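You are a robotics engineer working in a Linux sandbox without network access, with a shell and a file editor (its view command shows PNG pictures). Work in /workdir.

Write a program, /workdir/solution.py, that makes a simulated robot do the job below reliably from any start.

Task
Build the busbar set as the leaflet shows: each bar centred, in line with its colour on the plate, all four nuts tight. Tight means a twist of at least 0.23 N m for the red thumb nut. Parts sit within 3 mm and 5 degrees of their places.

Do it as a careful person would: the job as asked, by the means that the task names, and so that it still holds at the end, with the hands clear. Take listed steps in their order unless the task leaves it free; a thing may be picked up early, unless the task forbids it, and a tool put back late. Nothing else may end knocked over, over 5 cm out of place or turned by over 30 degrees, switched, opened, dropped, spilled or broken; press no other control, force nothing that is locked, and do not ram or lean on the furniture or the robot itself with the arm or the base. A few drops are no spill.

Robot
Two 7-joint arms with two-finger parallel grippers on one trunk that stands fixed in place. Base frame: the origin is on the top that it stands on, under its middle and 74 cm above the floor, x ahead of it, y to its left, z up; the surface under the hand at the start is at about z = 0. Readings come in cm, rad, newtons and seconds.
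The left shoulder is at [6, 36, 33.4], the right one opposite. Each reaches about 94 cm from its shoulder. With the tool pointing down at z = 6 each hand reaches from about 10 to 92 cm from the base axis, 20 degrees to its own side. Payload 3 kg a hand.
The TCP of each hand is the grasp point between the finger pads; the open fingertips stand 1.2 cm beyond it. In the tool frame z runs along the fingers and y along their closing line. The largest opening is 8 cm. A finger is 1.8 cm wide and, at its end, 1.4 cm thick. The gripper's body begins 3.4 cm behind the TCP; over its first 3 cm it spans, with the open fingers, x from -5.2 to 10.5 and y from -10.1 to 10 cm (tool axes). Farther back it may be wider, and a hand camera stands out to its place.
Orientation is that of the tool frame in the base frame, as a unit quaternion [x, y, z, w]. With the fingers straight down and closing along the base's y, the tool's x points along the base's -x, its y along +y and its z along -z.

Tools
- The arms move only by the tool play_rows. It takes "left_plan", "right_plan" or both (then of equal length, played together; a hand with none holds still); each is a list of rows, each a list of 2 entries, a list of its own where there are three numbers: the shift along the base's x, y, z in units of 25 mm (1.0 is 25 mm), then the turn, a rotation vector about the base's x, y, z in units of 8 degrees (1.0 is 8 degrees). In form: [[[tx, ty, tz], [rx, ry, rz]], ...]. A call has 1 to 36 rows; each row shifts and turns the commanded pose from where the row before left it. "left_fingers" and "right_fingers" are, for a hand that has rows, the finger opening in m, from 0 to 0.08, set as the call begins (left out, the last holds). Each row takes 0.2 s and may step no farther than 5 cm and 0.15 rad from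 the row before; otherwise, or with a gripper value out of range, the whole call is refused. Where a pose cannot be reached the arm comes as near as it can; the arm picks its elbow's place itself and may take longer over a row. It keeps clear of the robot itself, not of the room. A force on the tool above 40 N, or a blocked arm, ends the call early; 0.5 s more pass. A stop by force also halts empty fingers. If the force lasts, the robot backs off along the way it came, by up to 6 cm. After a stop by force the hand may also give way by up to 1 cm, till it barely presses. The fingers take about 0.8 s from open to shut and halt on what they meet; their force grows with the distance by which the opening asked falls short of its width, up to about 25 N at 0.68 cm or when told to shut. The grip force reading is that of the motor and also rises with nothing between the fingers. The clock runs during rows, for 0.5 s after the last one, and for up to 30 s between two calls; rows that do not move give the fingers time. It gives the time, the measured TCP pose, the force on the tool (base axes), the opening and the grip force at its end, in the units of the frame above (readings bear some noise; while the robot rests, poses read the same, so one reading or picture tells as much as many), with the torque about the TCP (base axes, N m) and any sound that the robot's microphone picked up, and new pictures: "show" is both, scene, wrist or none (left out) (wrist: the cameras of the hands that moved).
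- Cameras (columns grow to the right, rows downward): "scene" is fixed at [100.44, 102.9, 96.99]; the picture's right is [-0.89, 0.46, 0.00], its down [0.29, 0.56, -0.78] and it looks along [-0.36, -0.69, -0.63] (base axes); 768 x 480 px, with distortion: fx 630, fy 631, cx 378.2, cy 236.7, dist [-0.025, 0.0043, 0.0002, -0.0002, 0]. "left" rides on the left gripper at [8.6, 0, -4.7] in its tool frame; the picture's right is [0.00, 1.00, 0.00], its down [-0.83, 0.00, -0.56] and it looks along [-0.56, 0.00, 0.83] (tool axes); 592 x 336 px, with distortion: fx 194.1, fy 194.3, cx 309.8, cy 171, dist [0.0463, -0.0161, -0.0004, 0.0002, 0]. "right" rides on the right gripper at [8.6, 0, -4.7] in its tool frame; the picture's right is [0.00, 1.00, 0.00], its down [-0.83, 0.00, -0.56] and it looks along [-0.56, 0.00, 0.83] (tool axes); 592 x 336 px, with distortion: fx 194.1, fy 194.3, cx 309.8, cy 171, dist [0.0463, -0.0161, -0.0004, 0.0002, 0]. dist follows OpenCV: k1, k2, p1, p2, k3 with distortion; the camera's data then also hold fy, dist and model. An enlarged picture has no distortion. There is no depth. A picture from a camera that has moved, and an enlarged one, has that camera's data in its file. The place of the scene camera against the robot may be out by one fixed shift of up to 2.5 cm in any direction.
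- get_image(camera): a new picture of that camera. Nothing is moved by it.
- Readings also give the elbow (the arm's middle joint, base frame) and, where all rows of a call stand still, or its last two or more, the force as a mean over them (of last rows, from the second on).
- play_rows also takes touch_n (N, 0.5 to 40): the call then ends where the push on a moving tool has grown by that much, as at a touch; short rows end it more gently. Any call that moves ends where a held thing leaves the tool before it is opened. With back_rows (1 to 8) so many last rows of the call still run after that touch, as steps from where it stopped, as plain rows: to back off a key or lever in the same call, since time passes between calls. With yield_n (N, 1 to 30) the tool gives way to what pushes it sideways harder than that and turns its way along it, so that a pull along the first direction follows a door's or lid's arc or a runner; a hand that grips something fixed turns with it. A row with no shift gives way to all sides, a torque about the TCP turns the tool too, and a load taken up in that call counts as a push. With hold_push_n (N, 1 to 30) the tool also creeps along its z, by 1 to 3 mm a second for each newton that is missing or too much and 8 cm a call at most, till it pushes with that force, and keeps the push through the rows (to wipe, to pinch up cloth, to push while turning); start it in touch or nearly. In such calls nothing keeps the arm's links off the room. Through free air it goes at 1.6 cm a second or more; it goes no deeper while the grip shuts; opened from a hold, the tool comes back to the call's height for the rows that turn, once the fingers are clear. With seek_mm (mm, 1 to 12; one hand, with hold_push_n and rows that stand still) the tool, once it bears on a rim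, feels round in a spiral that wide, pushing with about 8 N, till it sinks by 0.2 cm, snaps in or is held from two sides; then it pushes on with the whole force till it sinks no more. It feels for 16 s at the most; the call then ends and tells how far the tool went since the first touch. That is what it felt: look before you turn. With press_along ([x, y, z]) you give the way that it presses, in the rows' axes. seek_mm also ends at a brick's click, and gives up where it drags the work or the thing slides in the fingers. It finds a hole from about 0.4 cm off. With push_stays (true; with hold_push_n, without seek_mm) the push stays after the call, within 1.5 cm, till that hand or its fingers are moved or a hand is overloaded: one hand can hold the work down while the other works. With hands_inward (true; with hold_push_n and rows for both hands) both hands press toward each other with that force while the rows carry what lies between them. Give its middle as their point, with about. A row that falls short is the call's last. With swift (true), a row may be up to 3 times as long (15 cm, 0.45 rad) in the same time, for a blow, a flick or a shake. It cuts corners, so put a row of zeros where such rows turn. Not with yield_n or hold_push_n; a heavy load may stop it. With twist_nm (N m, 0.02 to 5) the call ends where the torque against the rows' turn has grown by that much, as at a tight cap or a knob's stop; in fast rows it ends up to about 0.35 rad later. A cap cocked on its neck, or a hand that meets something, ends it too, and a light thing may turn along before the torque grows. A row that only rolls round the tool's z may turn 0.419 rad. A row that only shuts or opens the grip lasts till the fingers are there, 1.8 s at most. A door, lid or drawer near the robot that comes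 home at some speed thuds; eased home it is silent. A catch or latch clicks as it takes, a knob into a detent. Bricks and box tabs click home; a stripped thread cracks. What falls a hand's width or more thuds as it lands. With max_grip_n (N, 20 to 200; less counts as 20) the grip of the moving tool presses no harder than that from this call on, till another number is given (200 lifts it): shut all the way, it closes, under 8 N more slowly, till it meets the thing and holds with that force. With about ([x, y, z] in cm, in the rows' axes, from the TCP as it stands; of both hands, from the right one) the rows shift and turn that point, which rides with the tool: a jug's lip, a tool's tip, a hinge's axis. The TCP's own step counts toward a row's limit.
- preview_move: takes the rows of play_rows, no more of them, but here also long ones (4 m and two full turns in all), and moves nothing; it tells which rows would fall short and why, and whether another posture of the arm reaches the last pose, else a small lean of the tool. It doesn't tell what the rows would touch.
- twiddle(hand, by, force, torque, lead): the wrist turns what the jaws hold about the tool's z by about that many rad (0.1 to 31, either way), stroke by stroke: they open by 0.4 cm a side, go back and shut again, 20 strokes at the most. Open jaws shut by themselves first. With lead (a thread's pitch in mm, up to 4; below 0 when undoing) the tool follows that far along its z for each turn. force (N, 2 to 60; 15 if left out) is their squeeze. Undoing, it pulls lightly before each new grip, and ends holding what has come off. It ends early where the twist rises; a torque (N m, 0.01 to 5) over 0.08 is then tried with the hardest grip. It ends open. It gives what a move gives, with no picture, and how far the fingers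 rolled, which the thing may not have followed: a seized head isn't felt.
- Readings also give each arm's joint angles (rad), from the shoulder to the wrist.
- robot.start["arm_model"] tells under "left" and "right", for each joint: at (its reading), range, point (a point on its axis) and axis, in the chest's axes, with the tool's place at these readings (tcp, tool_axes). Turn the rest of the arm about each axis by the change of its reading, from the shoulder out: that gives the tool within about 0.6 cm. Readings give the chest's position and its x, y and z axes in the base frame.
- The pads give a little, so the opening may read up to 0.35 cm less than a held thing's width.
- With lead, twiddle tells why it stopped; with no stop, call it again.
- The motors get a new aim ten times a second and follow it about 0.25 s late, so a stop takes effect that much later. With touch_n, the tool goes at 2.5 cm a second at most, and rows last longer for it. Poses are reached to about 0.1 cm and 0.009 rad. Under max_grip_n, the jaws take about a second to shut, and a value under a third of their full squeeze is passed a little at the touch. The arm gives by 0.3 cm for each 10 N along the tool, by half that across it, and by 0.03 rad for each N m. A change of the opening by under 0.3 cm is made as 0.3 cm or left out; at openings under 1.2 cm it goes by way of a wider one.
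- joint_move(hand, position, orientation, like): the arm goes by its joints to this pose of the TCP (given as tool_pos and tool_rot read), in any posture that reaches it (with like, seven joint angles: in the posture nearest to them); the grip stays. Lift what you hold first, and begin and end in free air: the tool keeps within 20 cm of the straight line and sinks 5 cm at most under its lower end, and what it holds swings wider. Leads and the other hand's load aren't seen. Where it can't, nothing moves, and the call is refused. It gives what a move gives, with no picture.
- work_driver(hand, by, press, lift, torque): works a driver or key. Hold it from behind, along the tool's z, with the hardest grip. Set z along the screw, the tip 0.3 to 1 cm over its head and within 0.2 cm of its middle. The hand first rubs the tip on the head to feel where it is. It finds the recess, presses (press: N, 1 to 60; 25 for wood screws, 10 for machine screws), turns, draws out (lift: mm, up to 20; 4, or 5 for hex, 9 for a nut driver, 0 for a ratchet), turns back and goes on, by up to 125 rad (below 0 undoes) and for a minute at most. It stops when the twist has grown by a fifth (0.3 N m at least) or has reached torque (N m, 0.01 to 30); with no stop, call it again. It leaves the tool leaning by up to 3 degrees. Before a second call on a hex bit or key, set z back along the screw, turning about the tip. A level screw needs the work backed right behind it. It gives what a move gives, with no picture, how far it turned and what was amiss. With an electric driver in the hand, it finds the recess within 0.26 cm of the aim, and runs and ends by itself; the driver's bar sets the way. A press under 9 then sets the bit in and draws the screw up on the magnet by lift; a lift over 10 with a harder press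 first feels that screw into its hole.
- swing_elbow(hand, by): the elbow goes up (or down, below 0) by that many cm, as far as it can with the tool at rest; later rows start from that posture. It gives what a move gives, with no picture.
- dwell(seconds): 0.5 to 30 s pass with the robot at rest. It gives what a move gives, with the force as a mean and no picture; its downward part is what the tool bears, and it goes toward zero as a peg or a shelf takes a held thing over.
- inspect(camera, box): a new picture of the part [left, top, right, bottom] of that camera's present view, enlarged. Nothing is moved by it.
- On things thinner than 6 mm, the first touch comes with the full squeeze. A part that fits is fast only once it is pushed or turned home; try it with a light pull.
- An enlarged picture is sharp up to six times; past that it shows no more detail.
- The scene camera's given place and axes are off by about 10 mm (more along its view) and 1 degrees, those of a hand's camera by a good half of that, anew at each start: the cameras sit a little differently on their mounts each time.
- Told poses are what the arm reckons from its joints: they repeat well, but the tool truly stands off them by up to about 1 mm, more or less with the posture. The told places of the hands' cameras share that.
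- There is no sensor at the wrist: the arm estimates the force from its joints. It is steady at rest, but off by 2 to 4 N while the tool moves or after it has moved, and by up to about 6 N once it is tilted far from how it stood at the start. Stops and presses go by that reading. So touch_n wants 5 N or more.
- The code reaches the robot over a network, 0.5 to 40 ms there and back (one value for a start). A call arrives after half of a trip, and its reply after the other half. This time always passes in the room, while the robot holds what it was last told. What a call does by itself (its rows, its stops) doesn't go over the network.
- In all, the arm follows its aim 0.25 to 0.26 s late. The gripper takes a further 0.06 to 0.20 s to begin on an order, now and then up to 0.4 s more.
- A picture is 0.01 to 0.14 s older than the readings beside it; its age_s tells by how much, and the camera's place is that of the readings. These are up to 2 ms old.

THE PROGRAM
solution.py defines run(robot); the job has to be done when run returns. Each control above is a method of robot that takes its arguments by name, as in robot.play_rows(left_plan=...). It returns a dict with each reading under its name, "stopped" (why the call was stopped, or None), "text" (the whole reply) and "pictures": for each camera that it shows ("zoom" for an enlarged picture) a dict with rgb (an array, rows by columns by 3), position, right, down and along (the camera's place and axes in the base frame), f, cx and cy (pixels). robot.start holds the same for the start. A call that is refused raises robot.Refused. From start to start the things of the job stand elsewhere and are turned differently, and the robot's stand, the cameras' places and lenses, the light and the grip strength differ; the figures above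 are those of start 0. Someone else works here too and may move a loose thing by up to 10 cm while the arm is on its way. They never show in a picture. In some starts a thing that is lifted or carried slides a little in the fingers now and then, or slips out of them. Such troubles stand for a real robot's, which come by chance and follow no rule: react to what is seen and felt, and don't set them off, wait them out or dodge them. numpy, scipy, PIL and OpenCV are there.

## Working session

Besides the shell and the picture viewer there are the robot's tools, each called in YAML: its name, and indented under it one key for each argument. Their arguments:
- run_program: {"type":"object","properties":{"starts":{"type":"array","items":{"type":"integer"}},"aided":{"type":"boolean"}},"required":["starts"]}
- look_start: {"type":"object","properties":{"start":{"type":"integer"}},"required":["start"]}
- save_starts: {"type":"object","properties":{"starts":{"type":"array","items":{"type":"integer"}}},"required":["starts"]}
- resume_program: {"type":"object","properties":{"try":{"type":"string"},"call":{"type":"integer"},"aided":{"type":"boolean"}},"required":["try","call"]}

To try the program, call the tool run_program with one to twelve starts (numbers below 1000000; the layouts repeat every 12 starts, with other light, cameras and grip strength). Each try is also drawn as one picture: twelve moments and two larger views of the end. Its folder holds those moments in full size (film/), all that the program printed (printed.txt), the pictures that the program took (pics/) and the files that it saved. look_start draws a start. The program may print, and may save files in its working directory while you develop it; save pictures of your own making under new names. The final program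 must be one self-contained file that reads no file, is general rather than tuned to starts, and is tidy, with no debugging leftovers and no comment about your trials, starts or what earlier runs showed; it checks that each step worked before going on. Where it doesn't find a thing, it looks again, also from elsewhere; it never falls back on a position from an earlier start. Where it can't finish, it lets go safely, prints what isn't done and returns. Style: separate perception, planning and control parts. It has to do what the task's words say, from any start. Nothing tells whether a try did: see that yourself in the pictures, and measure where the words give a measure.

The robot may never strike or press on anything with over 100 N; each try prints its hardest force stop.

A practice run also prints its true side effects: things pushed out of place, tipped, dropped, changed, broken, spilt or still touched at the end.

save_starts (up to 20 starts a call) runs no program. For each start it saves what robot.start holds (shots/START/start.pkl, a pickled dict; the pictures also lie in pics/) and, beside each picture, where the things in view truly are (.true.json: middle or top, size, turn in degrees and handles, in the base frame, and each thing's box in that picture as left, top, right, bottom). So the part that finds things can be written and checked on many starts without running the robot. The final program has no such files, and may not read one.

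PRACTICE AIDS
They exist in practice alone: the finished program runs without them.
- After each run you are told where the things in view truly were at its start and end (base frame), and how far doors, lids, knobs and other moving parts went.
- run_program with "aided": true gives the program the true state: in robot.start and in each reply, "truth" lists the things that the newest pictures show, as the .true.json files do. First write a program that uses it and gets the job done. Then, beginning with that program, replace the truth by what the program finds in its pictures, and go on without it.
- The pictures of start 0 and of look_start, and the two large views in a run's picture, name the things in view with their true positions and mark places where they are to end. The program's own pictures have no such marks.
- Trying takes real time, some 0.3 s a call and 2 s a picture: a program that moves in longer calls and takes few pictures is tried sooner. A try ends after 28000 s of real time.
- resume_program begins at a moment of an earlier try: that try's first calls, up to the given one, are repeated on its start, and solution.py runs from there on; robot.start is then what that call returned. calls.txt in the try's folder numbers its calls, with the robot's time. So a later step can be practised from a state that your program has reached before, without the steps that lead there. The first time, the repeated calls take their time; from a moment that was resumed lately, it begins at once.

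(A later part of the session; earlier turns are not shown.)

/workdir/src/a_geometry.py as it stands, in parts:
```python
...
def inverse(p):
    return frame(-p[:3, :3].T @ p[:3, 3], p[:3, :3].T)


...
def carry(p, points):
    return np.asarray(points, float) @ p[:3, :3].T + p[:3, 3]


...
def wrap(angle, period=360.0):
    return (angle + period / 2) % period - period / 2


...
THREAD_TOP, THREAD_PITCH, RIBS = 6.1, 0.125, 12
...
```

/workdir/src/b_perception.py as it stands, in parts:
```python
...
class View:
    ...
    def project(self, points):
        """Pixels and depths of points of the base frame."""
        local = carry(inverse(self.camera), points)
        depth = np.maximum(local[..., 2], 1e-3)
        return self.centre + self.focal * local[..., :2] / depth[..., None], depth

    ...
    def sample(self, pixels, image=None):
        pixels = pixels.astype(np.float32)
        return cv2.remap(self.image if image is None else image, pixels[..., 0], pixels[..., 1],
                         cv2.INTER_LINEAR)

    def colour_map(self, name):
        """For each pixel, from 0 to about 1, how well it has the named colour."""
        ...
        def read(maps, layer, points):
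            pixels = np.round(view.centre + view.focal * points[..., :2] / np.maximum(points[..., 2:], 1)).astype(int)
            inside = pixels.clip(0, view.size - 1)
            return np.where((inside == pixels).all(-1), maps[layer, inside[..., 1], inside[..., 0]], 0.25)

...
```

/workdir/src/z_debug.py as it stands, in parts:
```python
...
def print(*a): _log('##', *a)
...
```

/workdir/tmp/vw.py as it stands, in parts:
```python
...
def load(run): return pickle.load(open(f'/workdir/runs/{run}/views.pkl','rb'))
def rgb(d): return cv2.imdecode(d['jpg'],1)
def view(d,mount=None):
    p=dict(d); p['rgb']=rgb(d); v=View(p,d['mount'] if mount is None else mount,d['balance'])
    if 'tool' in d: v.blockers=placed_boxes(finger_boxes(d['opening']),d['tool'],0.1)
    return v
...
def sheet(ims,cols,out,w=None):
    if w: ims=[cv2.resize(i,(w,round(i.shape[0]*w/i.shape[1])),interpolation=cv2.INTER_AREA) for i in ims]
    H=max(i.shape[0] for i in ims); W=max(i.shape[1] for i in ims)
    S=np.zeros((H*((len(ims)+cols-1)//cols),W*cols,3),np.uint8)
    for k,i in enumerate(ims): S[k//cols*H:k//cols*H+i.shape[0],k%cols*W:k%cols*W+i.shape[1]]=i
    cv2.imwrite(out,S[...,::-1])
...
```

```bash
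cd /workdir && sed -n 1,374p src/a_geometry.py
```

```text
"""Builds the busbar set of the leaflet on its jig.

Parts of this file: geometry (poses and part models), perception (edge models fitted to the hand
cameras' pictures), control (arm moves), planning (seats and grasps) and the job itself.
Lengths are in cm and angles in degrees, but for twists (6-vectors), whose turn is in rad.
"""
import itertools
from collections import namedtuple

import cv2
import numpy as np
from scipy.optimize import least_squares
from scipy.spatial.transform import Rotation

# ======================================================================================
# Geometry
# ======================================================================================

X, Y, Z = np.eye(3)


def pose(xyz=(0, 0, 0), yaw=0.0, pitch=0.0, roll=0.0):
    """A 4 x 4 pose."""
    return frame(xyz, Rotation.from_euler("ZYX", [yaw, pitch, roll], degrees=True).as_matrix())


def frame(xyz, axes):
    result = np.eye(4)
    result[:3, :3], result[:3, 3] = axes, xyz
    return result


def inverse(p):
    return frame(-p[:3, :3].T @ p[:3, 3], p[:3, :3].T)


def twist(v):
    return frame(v[:3], Rotation.from_rotvec(v[3:]).as_matrix())


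def untwist(p):
    return np.r_[p[:3, 3], Rotation.from_matrix(p[:3, :3]).as_rotvec()]


def spread(xyz, degrees):
    """Six uncertainties or ranges, as a twist."""
    return np.r_[xyz, np.radians(degrees)].astype(float)


def carry(p, points):
    return np.asarray(points, float) @ p[:3, :3].T + p[:3, 3]


def raised(p, dz):
    return pose((0, 0, dz)) @ p


def backed(tool, distance):
    return tool @ pose(-distance * Z)


def gap(a, b):
    """Distance and angle between two poses."""
    d = untwist(inverse(a) @ b)
    return np.linalg.norm(d[:3]), np.degrees(np.linalg.norm(d[3:]))


def heading(p):
    return np.degrees(np.arctan2(p[1, 0], p[0, 0]))


def wrap(angle, period=360.0):
    return (angle + period / 2) % period - period / 2


def unit(v):
    return v / np.maximum(np.linalg.norm(v, axis=-1, keepdims=True), 1e-9)


Box = namedtuple("Box", "pose half")


def box_between(low, high):
    low, high = np.minimum(low, high), np.maximum(low, high)
    return Box(pose((low + high) / 2), (high - low) / 2)


def placed_boxes(boxes, p, margin=0.0):
    return [Box(p @ b.pose, b.half + margin) for b in boxes]


def hidden(points, eye, boxes):
    """Which points have one of the boxes between them and the eye."""
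    result = np.zeros(len(points), bool)
    for box in boxes:
        into = inverse(box.pose)
        start = carry(into, points)
        ray = carry(into, eye) - start
        ray[np.abs(ray) < 1e-9] = 1e-9
        a, b = (-box.half - start) / ray, (box.half - start) / ray
        enter, leave = np.minimum(a, b).max(1), np.maximum(a, b).min(1)
        result |= (enter < leave) & (leave > 0) & (enter < 1)
    return result


def separation(a, b):
    """How far apart two boxes are at least; below zero they overlap."""
    axes_a, axes_b = a.pose[:3, :3].T, b.pose[:3, :3].T
    crossed = np.cross(axes_a[:, None], axes_b[None]).reshape(-1, 3)
    axes = np.vstack([axes_a, axes_b, unit(crossed[np.linalg.norm(crossed, axis=1) > 0.05])])
    apart = np.abs(axes @ (a.pose[:3, 3] - b.pose[:3, 3]))
    return (apart - np.abs(axes @ axes_a.T) @ a.half - np.abs(axes @ axes_b.T) @ b.half).max()


def clearance(boxes, obstacles):
    near = [(a, b) for a in boxes for b in obstacles
            if np.linalg.norm(a.pose[:3, 3] - b.pose[:3, 3])
            < np.linalg.norm(a.half) + np.linalg.norm(b.half) + 3]
    return min([separation(a, b) for a, b in near] + [3.0])


class Shape:
    """A part's model: points along its edges and in its slots' openings, and boxes for what is opaque
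    (solids), what is coloured (paint) and what a hand can run into (bulk).

    The frame has its origin in the middle of the underside, x along the length and z up.
    """

    def __init__(self, name, size):
        self.name, self.size, self.middle = name, np.array(size, float), pose(size[2] / 2 * Z)
        self.thin = size[1] < 1
        self.edges = np.zeros((0, 13))      # point, direction, two face normals, weight
        self.posts, self.solids, self.paint, self.slots = [], [], [], []
        self.bulk = [Box(self.middle, self.size / 2)]

    def line(self, a, b, face, other_face=None, weight=1.0, spacing=0.4):
        a, b = np.array(a, float), np.array(b, float)
        count = max(3, round(np.linalg.norm(b - a) / spacing))
        along = (np.arange(count)[:, None] + 0.75) / (count + 0.5)
        rest = np.r_[unit(b - a), unit(face), unit(face if other_face is None else other_face), weight]
        self.edges = np.vstack([self.edges, np.c_[a + along * (b - a), np.tile(rest, (count, 1))]])

    def ring(self, centre, radius, normal=Z, weight=1.0, count=16, wall=False):
        """A circle on a face; with a wall it is the face's rim, which also shows from the side."""
        first = np.cross(normal, X) if abs(normal[0]) < 0.5 else np.cross(normal, Y)
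        angle = np.arange(count)[:, None] * 2 * np.pi / count
        out = np.cos(angle) * first + np.sin(angle) * np.cross(normal, first)
        face = np.tile(normal, (count, 1))
        self.edges = np.vstack([self.edges, np.c_[centre + radius * out, np.cross(normal, out), face,
                                                  out if wall else face, np.full(count, weight)]])

    def rectangle(self, centre, half_x, half_y, weight=1.0, spacing=0.4):
        """The outline of a flat mark that faces up."""
        for side in (-1, 1):
            self.line(centre + side * half_y * Y - half_x * X, centre + side * half_y * Y + half_x * X,
                      Z, None, weight, spacing)
            self.line(centre + side * half_x * X - half_y * Y, centre + side * half_x * X + half_y * Y,
                      Z, None, weight, spacing)

    def block(self, low, high, weights=(1, 1, 1), spacing=0.4):
        """A solid box with its twelve edges; the weights are for the edges along x, y and z."""
        box = box_between(low, high)
        self.solids.append(box)
        for axis, weight in enumerate(weights):
            along, first, second = np.roll(np.eye(3), -axis, axis=0)
            for a, b in itertools.product((-first, first), (-second, second)) if weight else ():
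                middle = box.pose[:3, 3] + (a + b) * box.half
                self.line(middle - along * box.half, middle + along * box.half, a, b, weight, spacing)
        return box

    def colour(self, name, low, high):
        self.paint.append((name, box_between(low, high)))

    def rolled(self, angle):
        """A roll about the long axis through the part's middle."""
        return self.middle @ pose(roll=angle) @ inverse(self.middle)

    def outline(self, eye):
        """Points, directions and weights of the edges that an eye (in this frame) can see."""
        sight = unit(eye - self.edges[:, :3])
        facing = np.maximum((sight * self.edges[:, 6:9]).sum(1), (sight * self.edges[:, 9:12]).sum(1))
        rows = [self.edges[facing > 0.12][:, [0, 1, 2, 3, 4, 5, 12]]]
        for x, y, radius, low, high in self.posts:
            to_eye = eye[:2] - (x, y)
            distance = np.linalg.norm(to_eye)
            if distance < 1.5 * radius:
                continue
            heights = np.linspace(low, high, max(3, round((high - low) / 0.35)))
            for side in (-1, 1):
                angle = np.arctan2(to_eye[1], to_eye[0]) + side * np.arccos(radius / distance)
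                foot = (x + radius * np.cos(angle), y + radius * np.sin(angle), 0)
                rows.append(np.c_[foot + heights[:, None] * Z, np.tile([0, 0, 1, 1], (len(heights), 1))])
        rows = np.vstack(rows)
        rows = rows[~hidden(rows[:, :3], eye, placed_boxes(self.solids, np.eye(4), -0.04))]
        return rows[:, :3], rows[:, 3:6], rows[:, 6]

    def swatches(self, eye):
        """Colour names and points on the coloured faces that an eye (in this frame) can see."""
        names, points = [], []
        for name, box in self.paint:
            centre = box.pose[:3, 3]
            for axis in range(3):
                face = centre + np.eye(3)[axis] * box.half * np.sign(eye[axis] - centre[axis])
                if box.half[axis - 1] * box.half[axis - 2] == 0 or \
                        unit(eye - face)[axis] * np.sign(eye[axis] - centre[axis]) < 0.3:
                    continue
                counts = np.where(np.arange(3) == axis, 1, np.clip(np.round(box.half * 1.6), 1, 12))
                steps = [(np.arange(n) + 0.5) / n * 2 - 1 for n in counts]
                grid = face + np.array(list(itertools.product(*steps))) * box.half
                points.append(grid)
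                names += [name] * len(grid)
        return np.array(names), np.vstack(points) if points else np.zeros((0, 3))


# The set's measures. Heights on the jig count from the top of its plate.
PLATE_HEIGHT = 1.3
PITCH = 3.4
LANES = (np.arange(4) - 1.5) * PITCH
STUD_X, STUD_Y, STUD_TOP = 7.5, 8.5, 6.65
STUDS = [(a * STUD_X, b * STUD_Y) for b in (-1, 1) for a in (-1, 1)]
PATCH_Y = -14.0
BAR_COLOURS = ("red", "yellow", "blue", "black")
BAR_SEAT, BARRIER_SEAT, CLAMP_SEAT, SHROUD_SEAT, NUT_SEAT = 1.8, 0.5, 3.0, 5.0, 5.4
THREAD_TOP, THREAD_PITCH, RIBS = 6.1, 0.125, 12
RACK_SEAT = 0.8
FINGERTIP = 1.2
TABLE = box_between((-100, -100, -10), (100, 100, 0))


def jig_shape():
    jig = Shape("jig", (22.6, 33.0, 0))
    jig.rectangle(np.zeros(3), 9.6, 14.9, spacing=0.7)
    jig.rectangle(-0.7 * Z, 11.3, 16.5, weight=0.3, spacing=1.4)
    jig.solids.append(box_between((-9.6, -14.9, -1.3), (9.6, 14.9, 0)))
    for x in LANES:
        for y, half_x, half_y in ((PATCH_Y, 1.2, 0.9), (13.95, 0.8, 0.95)):
            jig.rectangle(np.array([x, y, 0]), half_x, half_y)
            jig.colour("mark", (x - half_x, y - half_y, 0), (x + half_x, y + half_y, 0))
    for y in (-5, 5):
        jig.block((-4.5, y - 0.6, 0), (4.5, y + 0.6, 1.4), (0.6, 0.6, 0), spacing=0.6)
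        jig.colour("black", (-4.5, y - 0.6, 1.4), (4.5, y + 0.6, 1.4))
    for x, y in STUDS:
        jig.posts += [(x, y, 0.385, 0.4, 5.0), (x, y, 0.396, 5.4, 6.4)]
        jig.ring(np.array([x, y, STUD_TOP]), 0.3, weight=0.5, count=10)
        jig.solids.append(box_between((x - 0.3, y - 0.3, 0), (x + 0.3, y + 0.3, STUD_TOP)))
    jig.bulk = jig.solids + [box_between((-11.3, -16.5, -1.3), (11.3, 16.5, -0.7))]
    return jig


def beam_shape(name, height, colour, slots_up):
    """A support or a clamp: a beam with a hole at each end and four slots across it."""
    beam = Shape(name, (17.6, 2.8, height))
    beam.block((-8.8, -1.4, 0), (8.8, 1.4, height), (1, 2, 1))
    beam.colour(colour, (-8.8, -1.4, 0), (8.8, 1.4, height))
    up, mouth = (Z, height) if slots_up else (-Z, 0.0)
    for side in (-1, 1):
        beam.ring(np.array([side * STUD_X, 0, height]), 0.455, weight=2)
        beam.ring(np.array([side * STUD_X, 0, 0]), 0.455, -Z, weight=2)
        for x in LANES:
            beam.slots += [np.r_[x, side * y, mouth, up] for y in (0.25, 0.65, 1.05)]
            beam.slots += [np.r_[x, side * 1.4, mouth - depth * up[2], side * Y] for depth in (0.25, 0.55)]
            lip = np.array([x + side * 0.29, 0, mouth]) - 0.1 * up
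            beam.line(lip - 1.4 * Y, lip + 1.4 * Y, up - side * X, -side * X, weight=0.5)
            for wall in (-1, 1):
                lip = np.array([x + side * 0.29, wall * 1.4, mouth])
                beam.line(lip - 0.1 * up, lip - 0.8 * up, wall * Y, weight=0.5)
    return beam


def bar_shape(colour):
    bar = Shape(colour + " bar", (26.0, 0.5, 2.0))
    bar.block((-13, -0.255, 0), (13, 0.255, 2.0), (1, 2, 1))
    for name, start, end in ((colour, -6.75, 6.75), ("copper", -13, -6.75), ("copper", 6.75, 13)):
        bar.colour(name, (start, -0.255, 0), (end, 0.255, 2.0))
    for x, side in itertools.product((-6.75, 6.75), (-1, 1)):
        bar.line((x, -0.2, 1 + side), (x, 0.2, 1 + side), side * Z, weight=5)
        bar.line((x, side * 0.255, 0), (x, side * 0.255, 2), side * Y, weight=2)
    return bar


def barrier_shape():
    barrier = Shape("barrier", (13.2, 0.3, 4.5))
    barrier.block((-6.6, -0.155, 0), (6.6, 0.155, 4.5), (1, 3, 1), spacing=0.3)
    barrier.colour("green", (-6.6, -0.155, 0), (6.6, 0.155, 4.5))
    return barrier


def shroud_shape():
    shroud = Shape("shroud", (20.4, 17.6, 2.4))
    shroud.rectangle(0.38 * Z, 10.2, 8.8, weight=0.2, spacing=1.0)
    shroud.solids.append(box_between((-3, -0.8, 0.4), (3, 0.8, 2.2)))
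    shroud.bulk = shroud.solids + [box_between((-10.2, -8.8, 0), (10.2, 8.8, 0.4))]
    shroud.colour("yellow", (-2.8, -0.6, 2.4), (2.8, 0.6, 2.4))
    for side in (-1, 1):
        shroud.rectangle(np.array([0, side * 7.2, 0.43]), 4.5, 1.0)
        shroud.colour("yellow", (-4.5, side * 6.2, 0.43), (4.5, side * 8.2, 0.43))
        shroud.line((-2.7, side * 0.8, 2.2), (2.7, side * 0.8, 2.2), Z + side * Y, weight=0.7)
        shroud.line((side * 3, -0.6, 2.2), (side * 3, 0.6, 2.2), Z + side * X, weight=0.7)
        for end in (-1, 1):
            shroud.ring(np.array([end * STUD_Y, side * STUD_X, 0.38]), 0.5, weight=0.2, count=12)
    return shroud


def boss_shape(name="boss"):
    """The plain boss on which a nut stands."""
    boss = Shape(name, (2.9, 2.9, 1.6))
    boss.ring(0 * Z, 0.89, -Z, weight=0.6, count=36)
    boss.solids.append(box_between((-0.7, -0.7, 0), (0.7, 0.7, 0.5)))
    return boss


def nut_shape():
    """A ribbed knob with a brass insert, on its boss."""
    nut = boss_shape("nut")
    for face, knob, normal in ((1.6, 1.6, Z), (0.0, 0.36, -Z)):
        nut.ring(face * Z + 0.04 * normal, 0.425, normal, count=24)
        nut.ring(face * Z + 0.04 * normal, 0.555, normal, count=24)
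        nut.ring(knob * Z, 1.38, normal, weight=0.4, count=36, wall=True)
    nut.solids.append(box_between((-1.0, -1.0, 0.36), (1.0, 1.0, 1.6)))
    for out, across in ((X, Y), (-X, Y), (Y, X), (-Y, X)):
        nut.colour("red", 0.65 * out - 0.6 * across + 0.36 * Z, 1.3 * out + 0.6 * across + 1.6 * Z)
    return nut


def leaflet_shape():
    """The leaflet's board, which leans back towards +y, with its ruled lines."""
    leaflet = Shape("leaflet", (41.6, 0, 0))
    board = pose(roll=60.5)
    lines = [((-20.8, y), (20.8, y)) for y in (0.7, 10.15, 18.8, 27.3)]
    lines += [((x, 0.7), (x, 27.3)) for x in (-20.8, 0, 20.8)]
    lines += [((x, 1.7), (x, 8.65)) for x in (5.05, 15.05)] + [((5.05, y), (15.05, y)) for y in (1.7, 8.65)]
    for a, b in lines:
        leaflet.line(carry(board, (*a, 0)), carry(board, (*b, 0)), board[:3, 2], spacing=1.0,
                     weight=3 if 5 < a[0] < 16 else 1)
    leaflet.solids = leaflet.bulk = [Box(board @ pose((0, 16, -3)), np.array([20.8, 16, 3]))]
    return leaflet


def rack_shape():
    """The rack in which the bars and barriers stand; they run along its x."""
    rack = Shape("rack", (13.0, 30.0, 1.6))
    rack.block((-6.5, -15, 0), (6.5, 15, RACK_SEAT))
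    for x in (-5, 5):
        rack.block((x - 0.8, -15, 0), (x + 0.8, 15, 1.6))
    rack.bulk = rack.solids
    return rack


def column_shape():
    """The foot of an arm, with the room that the robot keeps round it."""
    column = Shape("column", (24.0, 24.0, 45.0))
    column.bulk = [Box(pose(22.5 * Z, yaw), np.array([12.0, 5.0, 22.5])) for yaw in (0, 45, 90, 135)]
    return column


JIG, LEAFLET, RACK, COLUMN = jig_shape(), leaflet_shape(), rack_shape(), column_shape()
SUPPORT = beam_shape("support", 2.6, "brown", True)
CLAMP = beam_shape("clamp", 2.0, "grey", False)
BARS = {colour: bar_shape(colour) for colour in BAR_COLOURS}
BARRIER, SHROUD, NUT, BOSS = barrier_shape(), shroud_shape(), nut_shape(), boss_shape()


def finger_boxes(opening):
    """The two fingers in the tool's frame: the tip of each, and its thicker root."""
    inner = opening / 2
    return [box_between((-half_x, side * (inner + near), top), (half_x, side * (inner + far), end))
            for side in (-1, 1)
            for half_x, near, far, top, end in ((0.95, 0.0, 1.45, -0.7, FINGERTIP), (1.1, 0.3, 2.7, -5.0, -0.7))]


def hand_boxes(opening):
    """The fingers, the rail that they run on, and the wrist with its camera."""
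    return finger_boxes(opening) + [box_between((-2.8, -10.3, -12), (2.8, 10.3, -3.5)),
                                    box_between((-5.3, -2.4, -12), (11.0, 2.4, -4.2))]
```

```bash
cd /workdir && cat tmp/vw.py devlib.py tmp/ed.py; awk '/> tighten call/{n=$NF} /view .* sight_nut/{if(n) printf "%s:%s ", n, $2}' runs/042_start32/log.txt
```

```text
"""dev helpers: load views.pkl of a run, rebuild View objects, draw overlays"""
import sys,pickle,cv2,numpy as np,glob,os
sys.path.insert(0,'/workdir')
src=''.join(open(f'/workdir/src/{f}.py').read() for f in ['a_geometry','b_perception','c_control','d_planning'] if os.path.exists(f'/workdir/src/{f}.py'))
DEBUG=lambda *a:None
exec(compile(src,'lib','exec'),globals())
np.set_printoptions(precision=2,suppress=True,linewidth=200)
def load(run): return pickle.load(open(f'/workdir/runs/{run}/views.pkl','rb'))
def rgb(d): return cv2.imdecode(d['jpg'],1)
def view(d,mount=None):
    p=dict(d); p['rgb']=rgb(d); v=View(p,d['mount'] if mount is None else mount,d['balance'])
    if 'tool' in d: v.blockers=placed_boxes(finger_boxes(d['opening']),d['tool'],0.1)
    return v
def P(p): return f"({p[0,3]:.2f},{p[1,3]:.2f},{p[2,3]:.2f}|" + ",".join(f"{a:.2f}" for a in Rotation.from_matrix(p[:3,:3]).as_euler('ZYX',degrees=True)) + ")"
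def F(f): return f"{P(f.pose)} q{f.quality:.2f} c{f.colour:.2f} s{f.seen:.2f} e{f.error[:3]}"
SH={s.name:s for s in [JIG,SUPPORT,CLAMP,BARRIER,SHROUD,NUT,*BARS.values()]}
def draw(d,fits=None,scale=1,label=''):
    v=view(d); im=cv2.resize(rgb(d),None,fx=scale,fy=scale,interpolation=cv2.INTER_CUBIC)
    for f in (d['fits'] if fits is None else fits):
        s=SH.get(f['shape'])
        if s is None: continue
        pts=v.edges_of(s,f['pose'],[Box(*b) for b in f.get('blockers',[])])[0]
        col=(0,255,0) if f.get('q',1)>.7 else (255,255,0) if f.get('q',1)>.5 else (255,0,255)
        for u in (v.project(carry(f['pose'],pts))[0]+.5)*scale-.5: cv2.circle(im,tuple(int(x*8) for x in u),6,col,-1,cv2.LINE_AA,3)
    cv2.putText(im,label,(4,16),0,.55,(255,255,255),2); cv2.putText(im,label,(4,16),0,.55,(0,0,0),1)
    return im
def sheet(ims,cols,out,w=None):
    if w: ims=[cv2.resize(i,(w,round(i.shape[0]*w/i.shape[1])),interpolation=cv2.INTER_AREA) for i in ims]
    H=max(i.shape[0] for i in ims); W=max(i.shape[1] for i in ims)
    S=np.zeros((H*((len(ims)+cols-1)//cols),W*cols,3),np.uint8)
    for k,i in enumerate(ims): S[k//cols*H:k//cols*H+i.shape[0],k%cols*W:k%cols*W+i.shape[1]]=i
    cv2.imwrite(out,S[...,::-1])
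if __name__=='__main__':
    a=sys.argv[1:]; plain='-p' in a; a=[x for x in a if x!='-p']
    V=load(a[0]); ns=[int(x) for x in a[1:]]
    sheet([draw(V[n],[] if plain else None,1 if len(ns)>2 else 2,str(n)) for n in ns],1 if len(ns)<3 else 2 if len(ns)<7 else 3,'/workdir/tmp/m.png')
import numpy as np, pickle, os, time
from scipy.spatial.transform import Rotation as R
DOWN = np.diag([-1.,1.,-1.])
def rot(yaw=0, tilt=0, roll=0):
    return R.from_euler('z',yaw,degrees=True).as_matrix() @ DOWN @ R.from_euler('y',tilt,degrees=True).as_matrix() @ R.from_euler('x',roll,degrees=True).as_matrix()
def proj(p, X):
    d = np.asarray(X,float)-p['position']
    return np.array([p['cx']+p['f']*(d@p['right'])/(d@p['along']), p['cy']+p['f']*(d@p['down'])/(d@p['along'])])
class Dev:
    def __init__(s, robot):
        s.robot=robot; s.r=robot.start; s.log=[]
    def pose(s,h):
        return np.array(s.r[h+'_tool_pos']), R.from_quat(s.r[h+'_tool_rot']).as_matrix()
    def go(s,h,p,Rm,step=3.0,rstep=0.13,**kw):
        p0,R0=s.pose(h)
        d=np.array(p,float)-p0; w=R.from_matrix(Rm@R0.T).as_rotvec()
        n=int(max(1,np.ceil(np.linalg.norm(d)/step),np.ceil(np.linalg.norm(w)/rstep)))
        row=[list(map(float,d/n/2.5)),list(map(float,np.degrees(w)/n/8))]
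        while n>0:
            k=min(n,36); n-=k
            s.r=s.robot.play_rows(**{h+'_plan':[row]*k},**kw)
        p1,R1=s.pose(h)
        print('go',h,np.round(p,2),'err',np.round(p1-p,2),np.round(np.degrees(R.from_matrix(R1@Rm.T).as_rotvec()),2),s.r['stopped'],s.r[h+'_wrist_force'],s.r['time'])
    def zoom(s,h,box,tag=''):
        r=s.robot.inspect(camera=h,box=[int(b) for b in box])
        p=dict(r['pictures']['zoom']); p['hand']=h; p['tag']=tag; p['box']=box
        if h!='scene': p['tp'],p['tR']=s.pose(h); p['q']=s.r[h+'_joint angles']
        s.log.append(p); return p
    def image(s,h,tag=''):
        r=s.robot.get_image(camera=h)
        p=dict(r['pictures'][h]); p['hand']=h; p['tag']=tag
        if h!='scene': p['tp'],p['tR']=s.pose(h); p['q']=s.r[h+'_joint angles']
        s.log.append(p); return p
    def save(s,name='log.pkl'):
        pickle.dump(s.log,open(name,'wb'))
class Dev2(Dev):
    def __init__(s,robot):
        super().__init__(robot); s.cmd={h:s.pose(h) for h in('left','right')}
    def go(s,h,p,Rm,step=3.0,rstep=0.13,quiet=False,still=0,fingers=None,**kw):
        p0,R0=s.cmd[h]; p=np.array(p,float)
        d=p-p0; w=R.from_matrix(Rm@R0.T).as_rotvec()
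        n=int(max(1,np.ceil(np.linalg.norm(d)/step),np.ceil(np.linalg.norm(w)/rstep)))
        rows=[[list(map(float,d/n/2.5)),list(map(float,np.degrees(w)/n/8))]]*n+[[[0,0,0],[0,0,0]]]*still
        if fingers is not None: kw[h+'_fingers']=fingers/100
        while rows:
            s.r=s.robot.play_rows(**{h+'_plan':rows[:36]},**kw); rows=rows[36:]
            if s.r['stopped']: break
        p1,R1=s.pose(h)
        s.cmd[h]=(p1,R1) if s.r['stopped'] else (p,Rm)
        extra=[l for l in s.r['text'].split('\n') if not l.startswith(('left','right','time','chest'))]
        if not quiet: print('go',h,np.round(p,2),'err',np.round(p1-p,2),np.round(np.degrees(R.from_matrix(R1@Rm.T).as_rotvec()),2),s.r['stopped'],'F',s.r[h+'_wrist_force'],'w',s.r[h+'_grip_width'],s.r[h+'_finger_force'],'t',s.r['time'],extra)
    def grip(s,h,w,**kw): s.go(h,*s.cmd[h],fingers=w,**kw)
    def up(s,h,z,**kw):
        p,Rm=s.cmd[h]; s.go(h,[p[0],p[1],z],Rm,**kw)
def sub(f,a,b,n=1):
    s=open(f).read(); assert s.count(a)>=1,(f,a); open(f,'w').write(s.replace(a,b) if n==0 else s.replace(a,b,n))
def between(f,a,b,new):
    s=open(f).read(); i=s.index(a); j=s.index(b,i) if b else len(s); open(f,'w').write(s[:i]+new+s[j:])
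A,B,C,D,J,G=[f'/workdir/src/{x}.py' for x in ('a_geometry','b_perception','c_control','d_planning','e_job','z_debug')]
1:146 1:147 1:148 1:149 1:150 1:151 1:152 2:153 2:154 2:155 2:156 3:157 3:158 3:159 3:160 3:161 3:162 4:163 4:164 4:165 4:166 4:167 1:168 1:169 2:170 2:171 2:172 2:173 3:174 3:175 4:176 4:177 1:178 1:179 2:180 2:181 3:182 3:183 4:184 4:185 
```

```bash
cd /workdir && cat > tmp/rb.py <<'E'
from vw import *
V=load('042_start32'); ims=[]
for n in (163,164,165,184,178,180,182,185):
    d=V[n]; v=view(d); p=d['fits'][-1]['pose']
    a,r=np.meshgrid(np.radians(np.arange(0,360,.75)),np.linspace(1.0,1.9,60))
    rim=np.dstack([r*np.cos(a),r*np.sin(a),np.full(r.shape,1.6)]); px=v.project(carry(p,rim))[0]
    im=rgb(d); im=cv2.resize(im,(480,300))
    red=v.sample(px,v.colour_map('red'))
    ims.append(np.vstack([im,v.sample(px).clip(0,255).astype(np.uint8),np.dstack([red*255]*3).astype(np.uint8)]))
sheet(ims,4,'/workdir/tmp/m.png',400)
E
cd tmp && python3 rb.py
```

```text
(no output)
```

View /workdir/tmp/m.png

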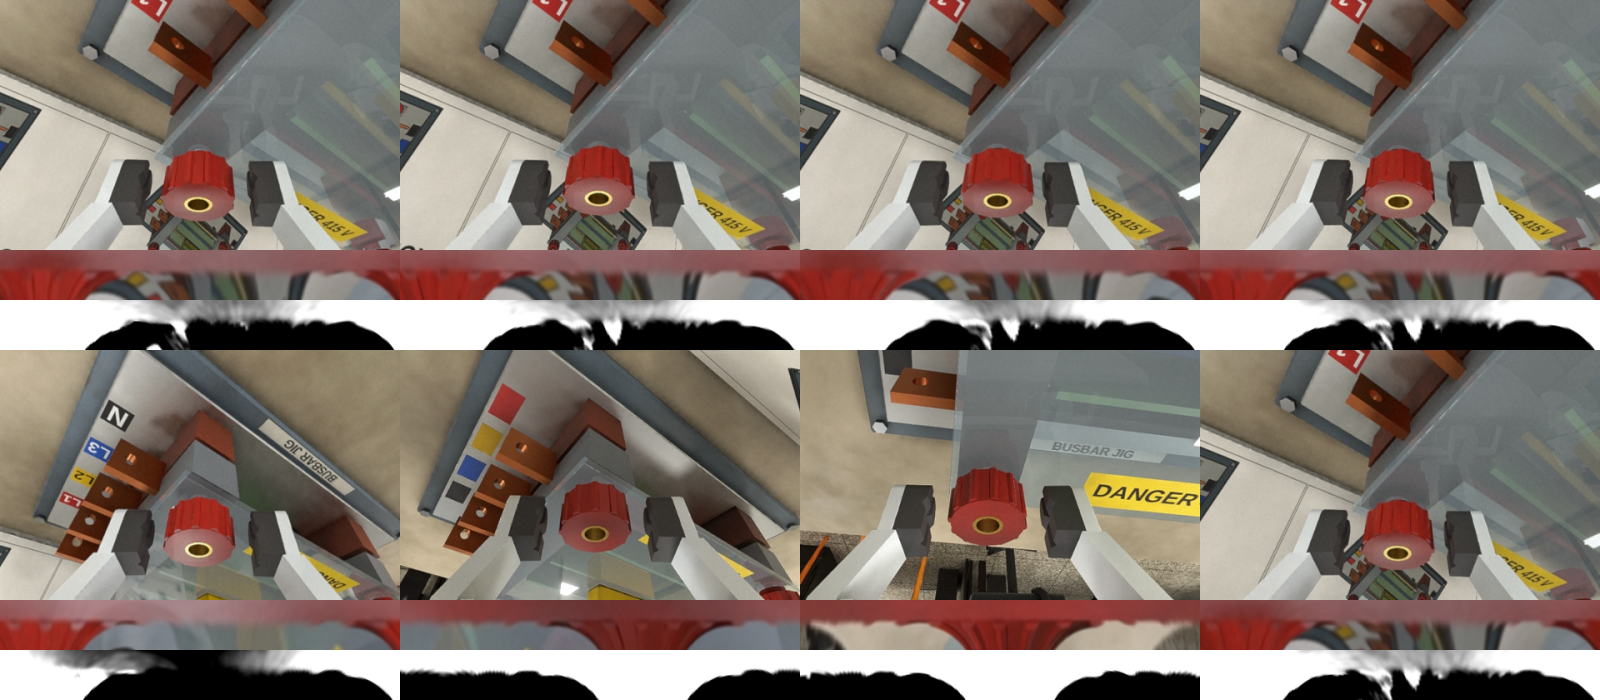

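```bash
cd /workdir && cat > tmp/rb2.py <<'E'
from vw import *
import re
def side(view,nut,mode,half=45,rad=1.42):
    eye=carry(inverse(nut),view.eye); mid=np.arctan2(eye[1],eye[0])
    off=np.radians(np.arange(-half,half+.1,1.0)); a,z=np.meshgrid(mid+off,np.linspace(.6,1.35,10))
    wall=view.sample(view.project(carry(nut,np.dstack([rad*np.cos(a),rad*np.sin(a),z])))[0]).mean(0)
    s=np.log(wall[:,0]+5)
    if mode=='slope': s=np.gradient(s)
    if mode=='abs': s=np.abs(np.gradient(s))
    if mode=='norm': s=np.linalg.norm(np.gradient(wall,axis=0),axis=1)/(wall[:,0]+5)
    w=np.hanning(len(s)); s=s-(s@w)/w.sum()
    return np.degrees(np.angle((w*s*np.exp(1j*RIBS*a[0])).sum()))/RIBS
M={'old':rib_angle}
for m in('val','slope','abs','norm'):
    for h in(45,60): M[m+str(h)]=lambda v,p,m=m,h=h:side(v,p,m,h)
E={k:[] for k in M}; tags=[]
for d in sorted(glob.glob('/workdir/runs/039*')+glob.glob('/workdir/runs/04[2-9]*')):
    if not os.path.exists(d+'/views.pkl'): continue
    try: V=pickle.load(open(d+'/views.pkl','rb'))
    except Exception: continue
    nuts={}; last=None; on=False
    for l in open(d+'/log.txt'):
        m=re.match(r' +TRUTH red thumb nut \(([-\d.]+), ([-\d.]+), ([-\d.]+)\) ([-\d.]+)',l)
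        if m and float(m[3])>7:
            p=np.array([float(m[1]),float(m[2])]); k=next((k for k in nuts if np.linalg.norm(np.array(k)-p)<1),tuple(p)); nuts[k]=float(m[4])
        if '> tighten call' in l: on=True; last=None
        m=re.match(r' +view (\d+) .*sight_nut',l)
        if m and on and int(m[1])<len(V):
            dd=V[int(m[1])]; v=view(dd); p=dd['fits'][-1]['pose']; t=nuts[min(nuts,key=lambda k:np.linalg.norm(np.array(k)-p[:2,3]))]
            e={k:f(v,p)-t for k,f in M.items()}
            if last:
                tags.append((d[-11:],m[1]))
                for k in M: E[k].append(wrap(e[k]-last[k],30))
            last=e
for k,v in E.items(): v=np.abs(v); print(k,len(v),np.percentile(v,[50,90,97,99,100]).round(1),(v>4).sum(),[tags[i] for i in np.argsort(-v)[:3]])
E
cd tmp && python3 rb2.py
```

```text
old 396 [ 0.7  3.   7.6 12.6 14.7] 24 [('042_start32', '164'), ('042_start32', '165'), ('039_start29', '126')]
val45 396 [ 1.5  7.8 12.5 14.4 15. ] 89 [('039_start34', '124'), ('039_start24', '128'), ('039_start34', '125')]
val60 396 [ 1.6  7.9 11.5 13.  14.8] 92 [('039_start35', '134'), ('042_start33', '186'), ('042_start33', '176')]
slope45 396 [ 1.7  8.4 12.7 14.1 14.7] 103 [('039_start34', '124'), ('042_start37', '177'), ('042_start37', '165')]
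slope60 396 [ 1.6  8.3 12.1 13.8 14.9] 97 [('042_start33', '186'), ('039_start35', '135'), ('042_start33', '176')]
abs45 396 [ 1.8  5.3  7.3  9.4 10.5] 81 [('042_start25', '186'), ('042_start36', '181'), ('039_start34', '125')]
abs60 396 [1.6 4.4 6.1 7.5 8.7] 52 [('042_start25', '186'), ('042_start36', '181'), ('039_start34', '125')]
norm45 396 [1.5 4.6 6.2 7.3 9.6] 52 [('039_start34', '125'), ('042_start32', '185'), ('042_start37', '178')]
norm60 396 [1.3 3.8 4.8 5.8 8.5] 33 [('039_start34', '125'), ('042_start32', '185'), ('042_start32', '150')]
```

```bash
cd /workdir/tmp && python3 - <<'E'
s=open('rb2.py').read()
i=s.index("for m in('val'"); j=s.index("E={k")
s=s[:i]+'''def top(view,nut,sig,mode,r0=1.22,r1=1.62):
    a,r=np.meshgrid(np.radians(np.arange(0,360,1.5)),np.linspace(r0,r1,17))
    c=view.sample(view.project(carry(nut,np.dstack([r*np.cos(a),r*np.sin(a),np.full(r.shape,1.6)])))[0])
    d=np.linalg.norm(c-c[0],axis=2)
    if mode=='exp': reach=np.exp(-(d/sig)**2)
    if mode=='rel': reach=-d/(d.max(0)+sig)
    if mode=='acc': d=np.maximum.accumulate(d,0); reach=-d/(d+sig)
    if mode=='lin': reach=-np.minimum(d,sig)
    return np.degrees(np.angle((reach*np.exp(1j*RIBS*a)).sum()))/RIBS
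for m,g in(('exp',20),('exp',35),('exp',60),('rel',15),('rel',40),('acc',20),('acc',50),('lin',50),('lin',90)):
    M[m+str(g)]=lambda v,p,m=m,g=g:top(v,p,g,m)
M['exp35n']=lambda v,p:top(v,p,35,'exp',1.25,1.55)
M['acc50n']=lambda v,p:top(v,p,50,'acc',1.25,1.55)
'''+s[j:]
open('rb2.py','w').write(s)
E
python3 rb2.py | cut -c1-150
```

```text
old 396 [ 0.7  3.   7.6 12.6 14.7] 24 [('042_start32', '164'), ('042_start32', '165'), ('039_start29', '126')]
exp20 396 [0.5 1.4 1.9 2.3 3. ] 0 [('042_start27', '181'), ('042_start28', '155'), ('042_start32', '177')]
exp35 396 [0.5 1.3 1.7 2.2 2.8] 0 [('039_start35', '146'), ('039_start35', '145'), ('042_start32', '177')]
exp60 396 [0.6 1.7 2.3 2.9 3.5] 0 [('039_start35', '146'), ('042_start32', '177'), ('042_start27', '186')]
rel15 396 [0.5 1.4 2.  2.2 3.8] 0 [('042_start32', '177'), ('039_start24', '118'), ('042_start28', '171')]
rel40 396 [0.5 1.4 1.9 2.3 3.8] 0 [('042_start32', '177'), ('039_start24', '118'), ('042_start37', '174')]
acc20 396 [0.6 1.6 2.5 3.  7.2] 1 [('042_start27', '153'), ('042_start27', '154'), ('039_start24', '118')]
acc50 396 [0.5 1.6 2.3 2.5 3. ] 0 [('039_start35', '146'), ('042_start33', '169'), ('039_start35', '145')]
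lin50 396 [0.5 1.3 1.7 2.  2.6] 0 [('039_start35', '146'), ('039_start35', '145'), ('042_start32', '177')]
lin90 396 [0.5 1.7 2.3 2.9 3.6] 0 [('042_start32', '177'), ('039_start35', '146'), ('042_start27', '186')]
exp35n 396 [0.4 1.1 1.6 2.  2.7] 0 [('039_start35', '145'), ('039_start35', '146'), ('042_start32', '177')]
acc50n 396 [0.5 1.3 2.  2.2 2.7] 0 [('039_start35', '145'), ('039_start35', '146'), ('042_start33', '169')]
```

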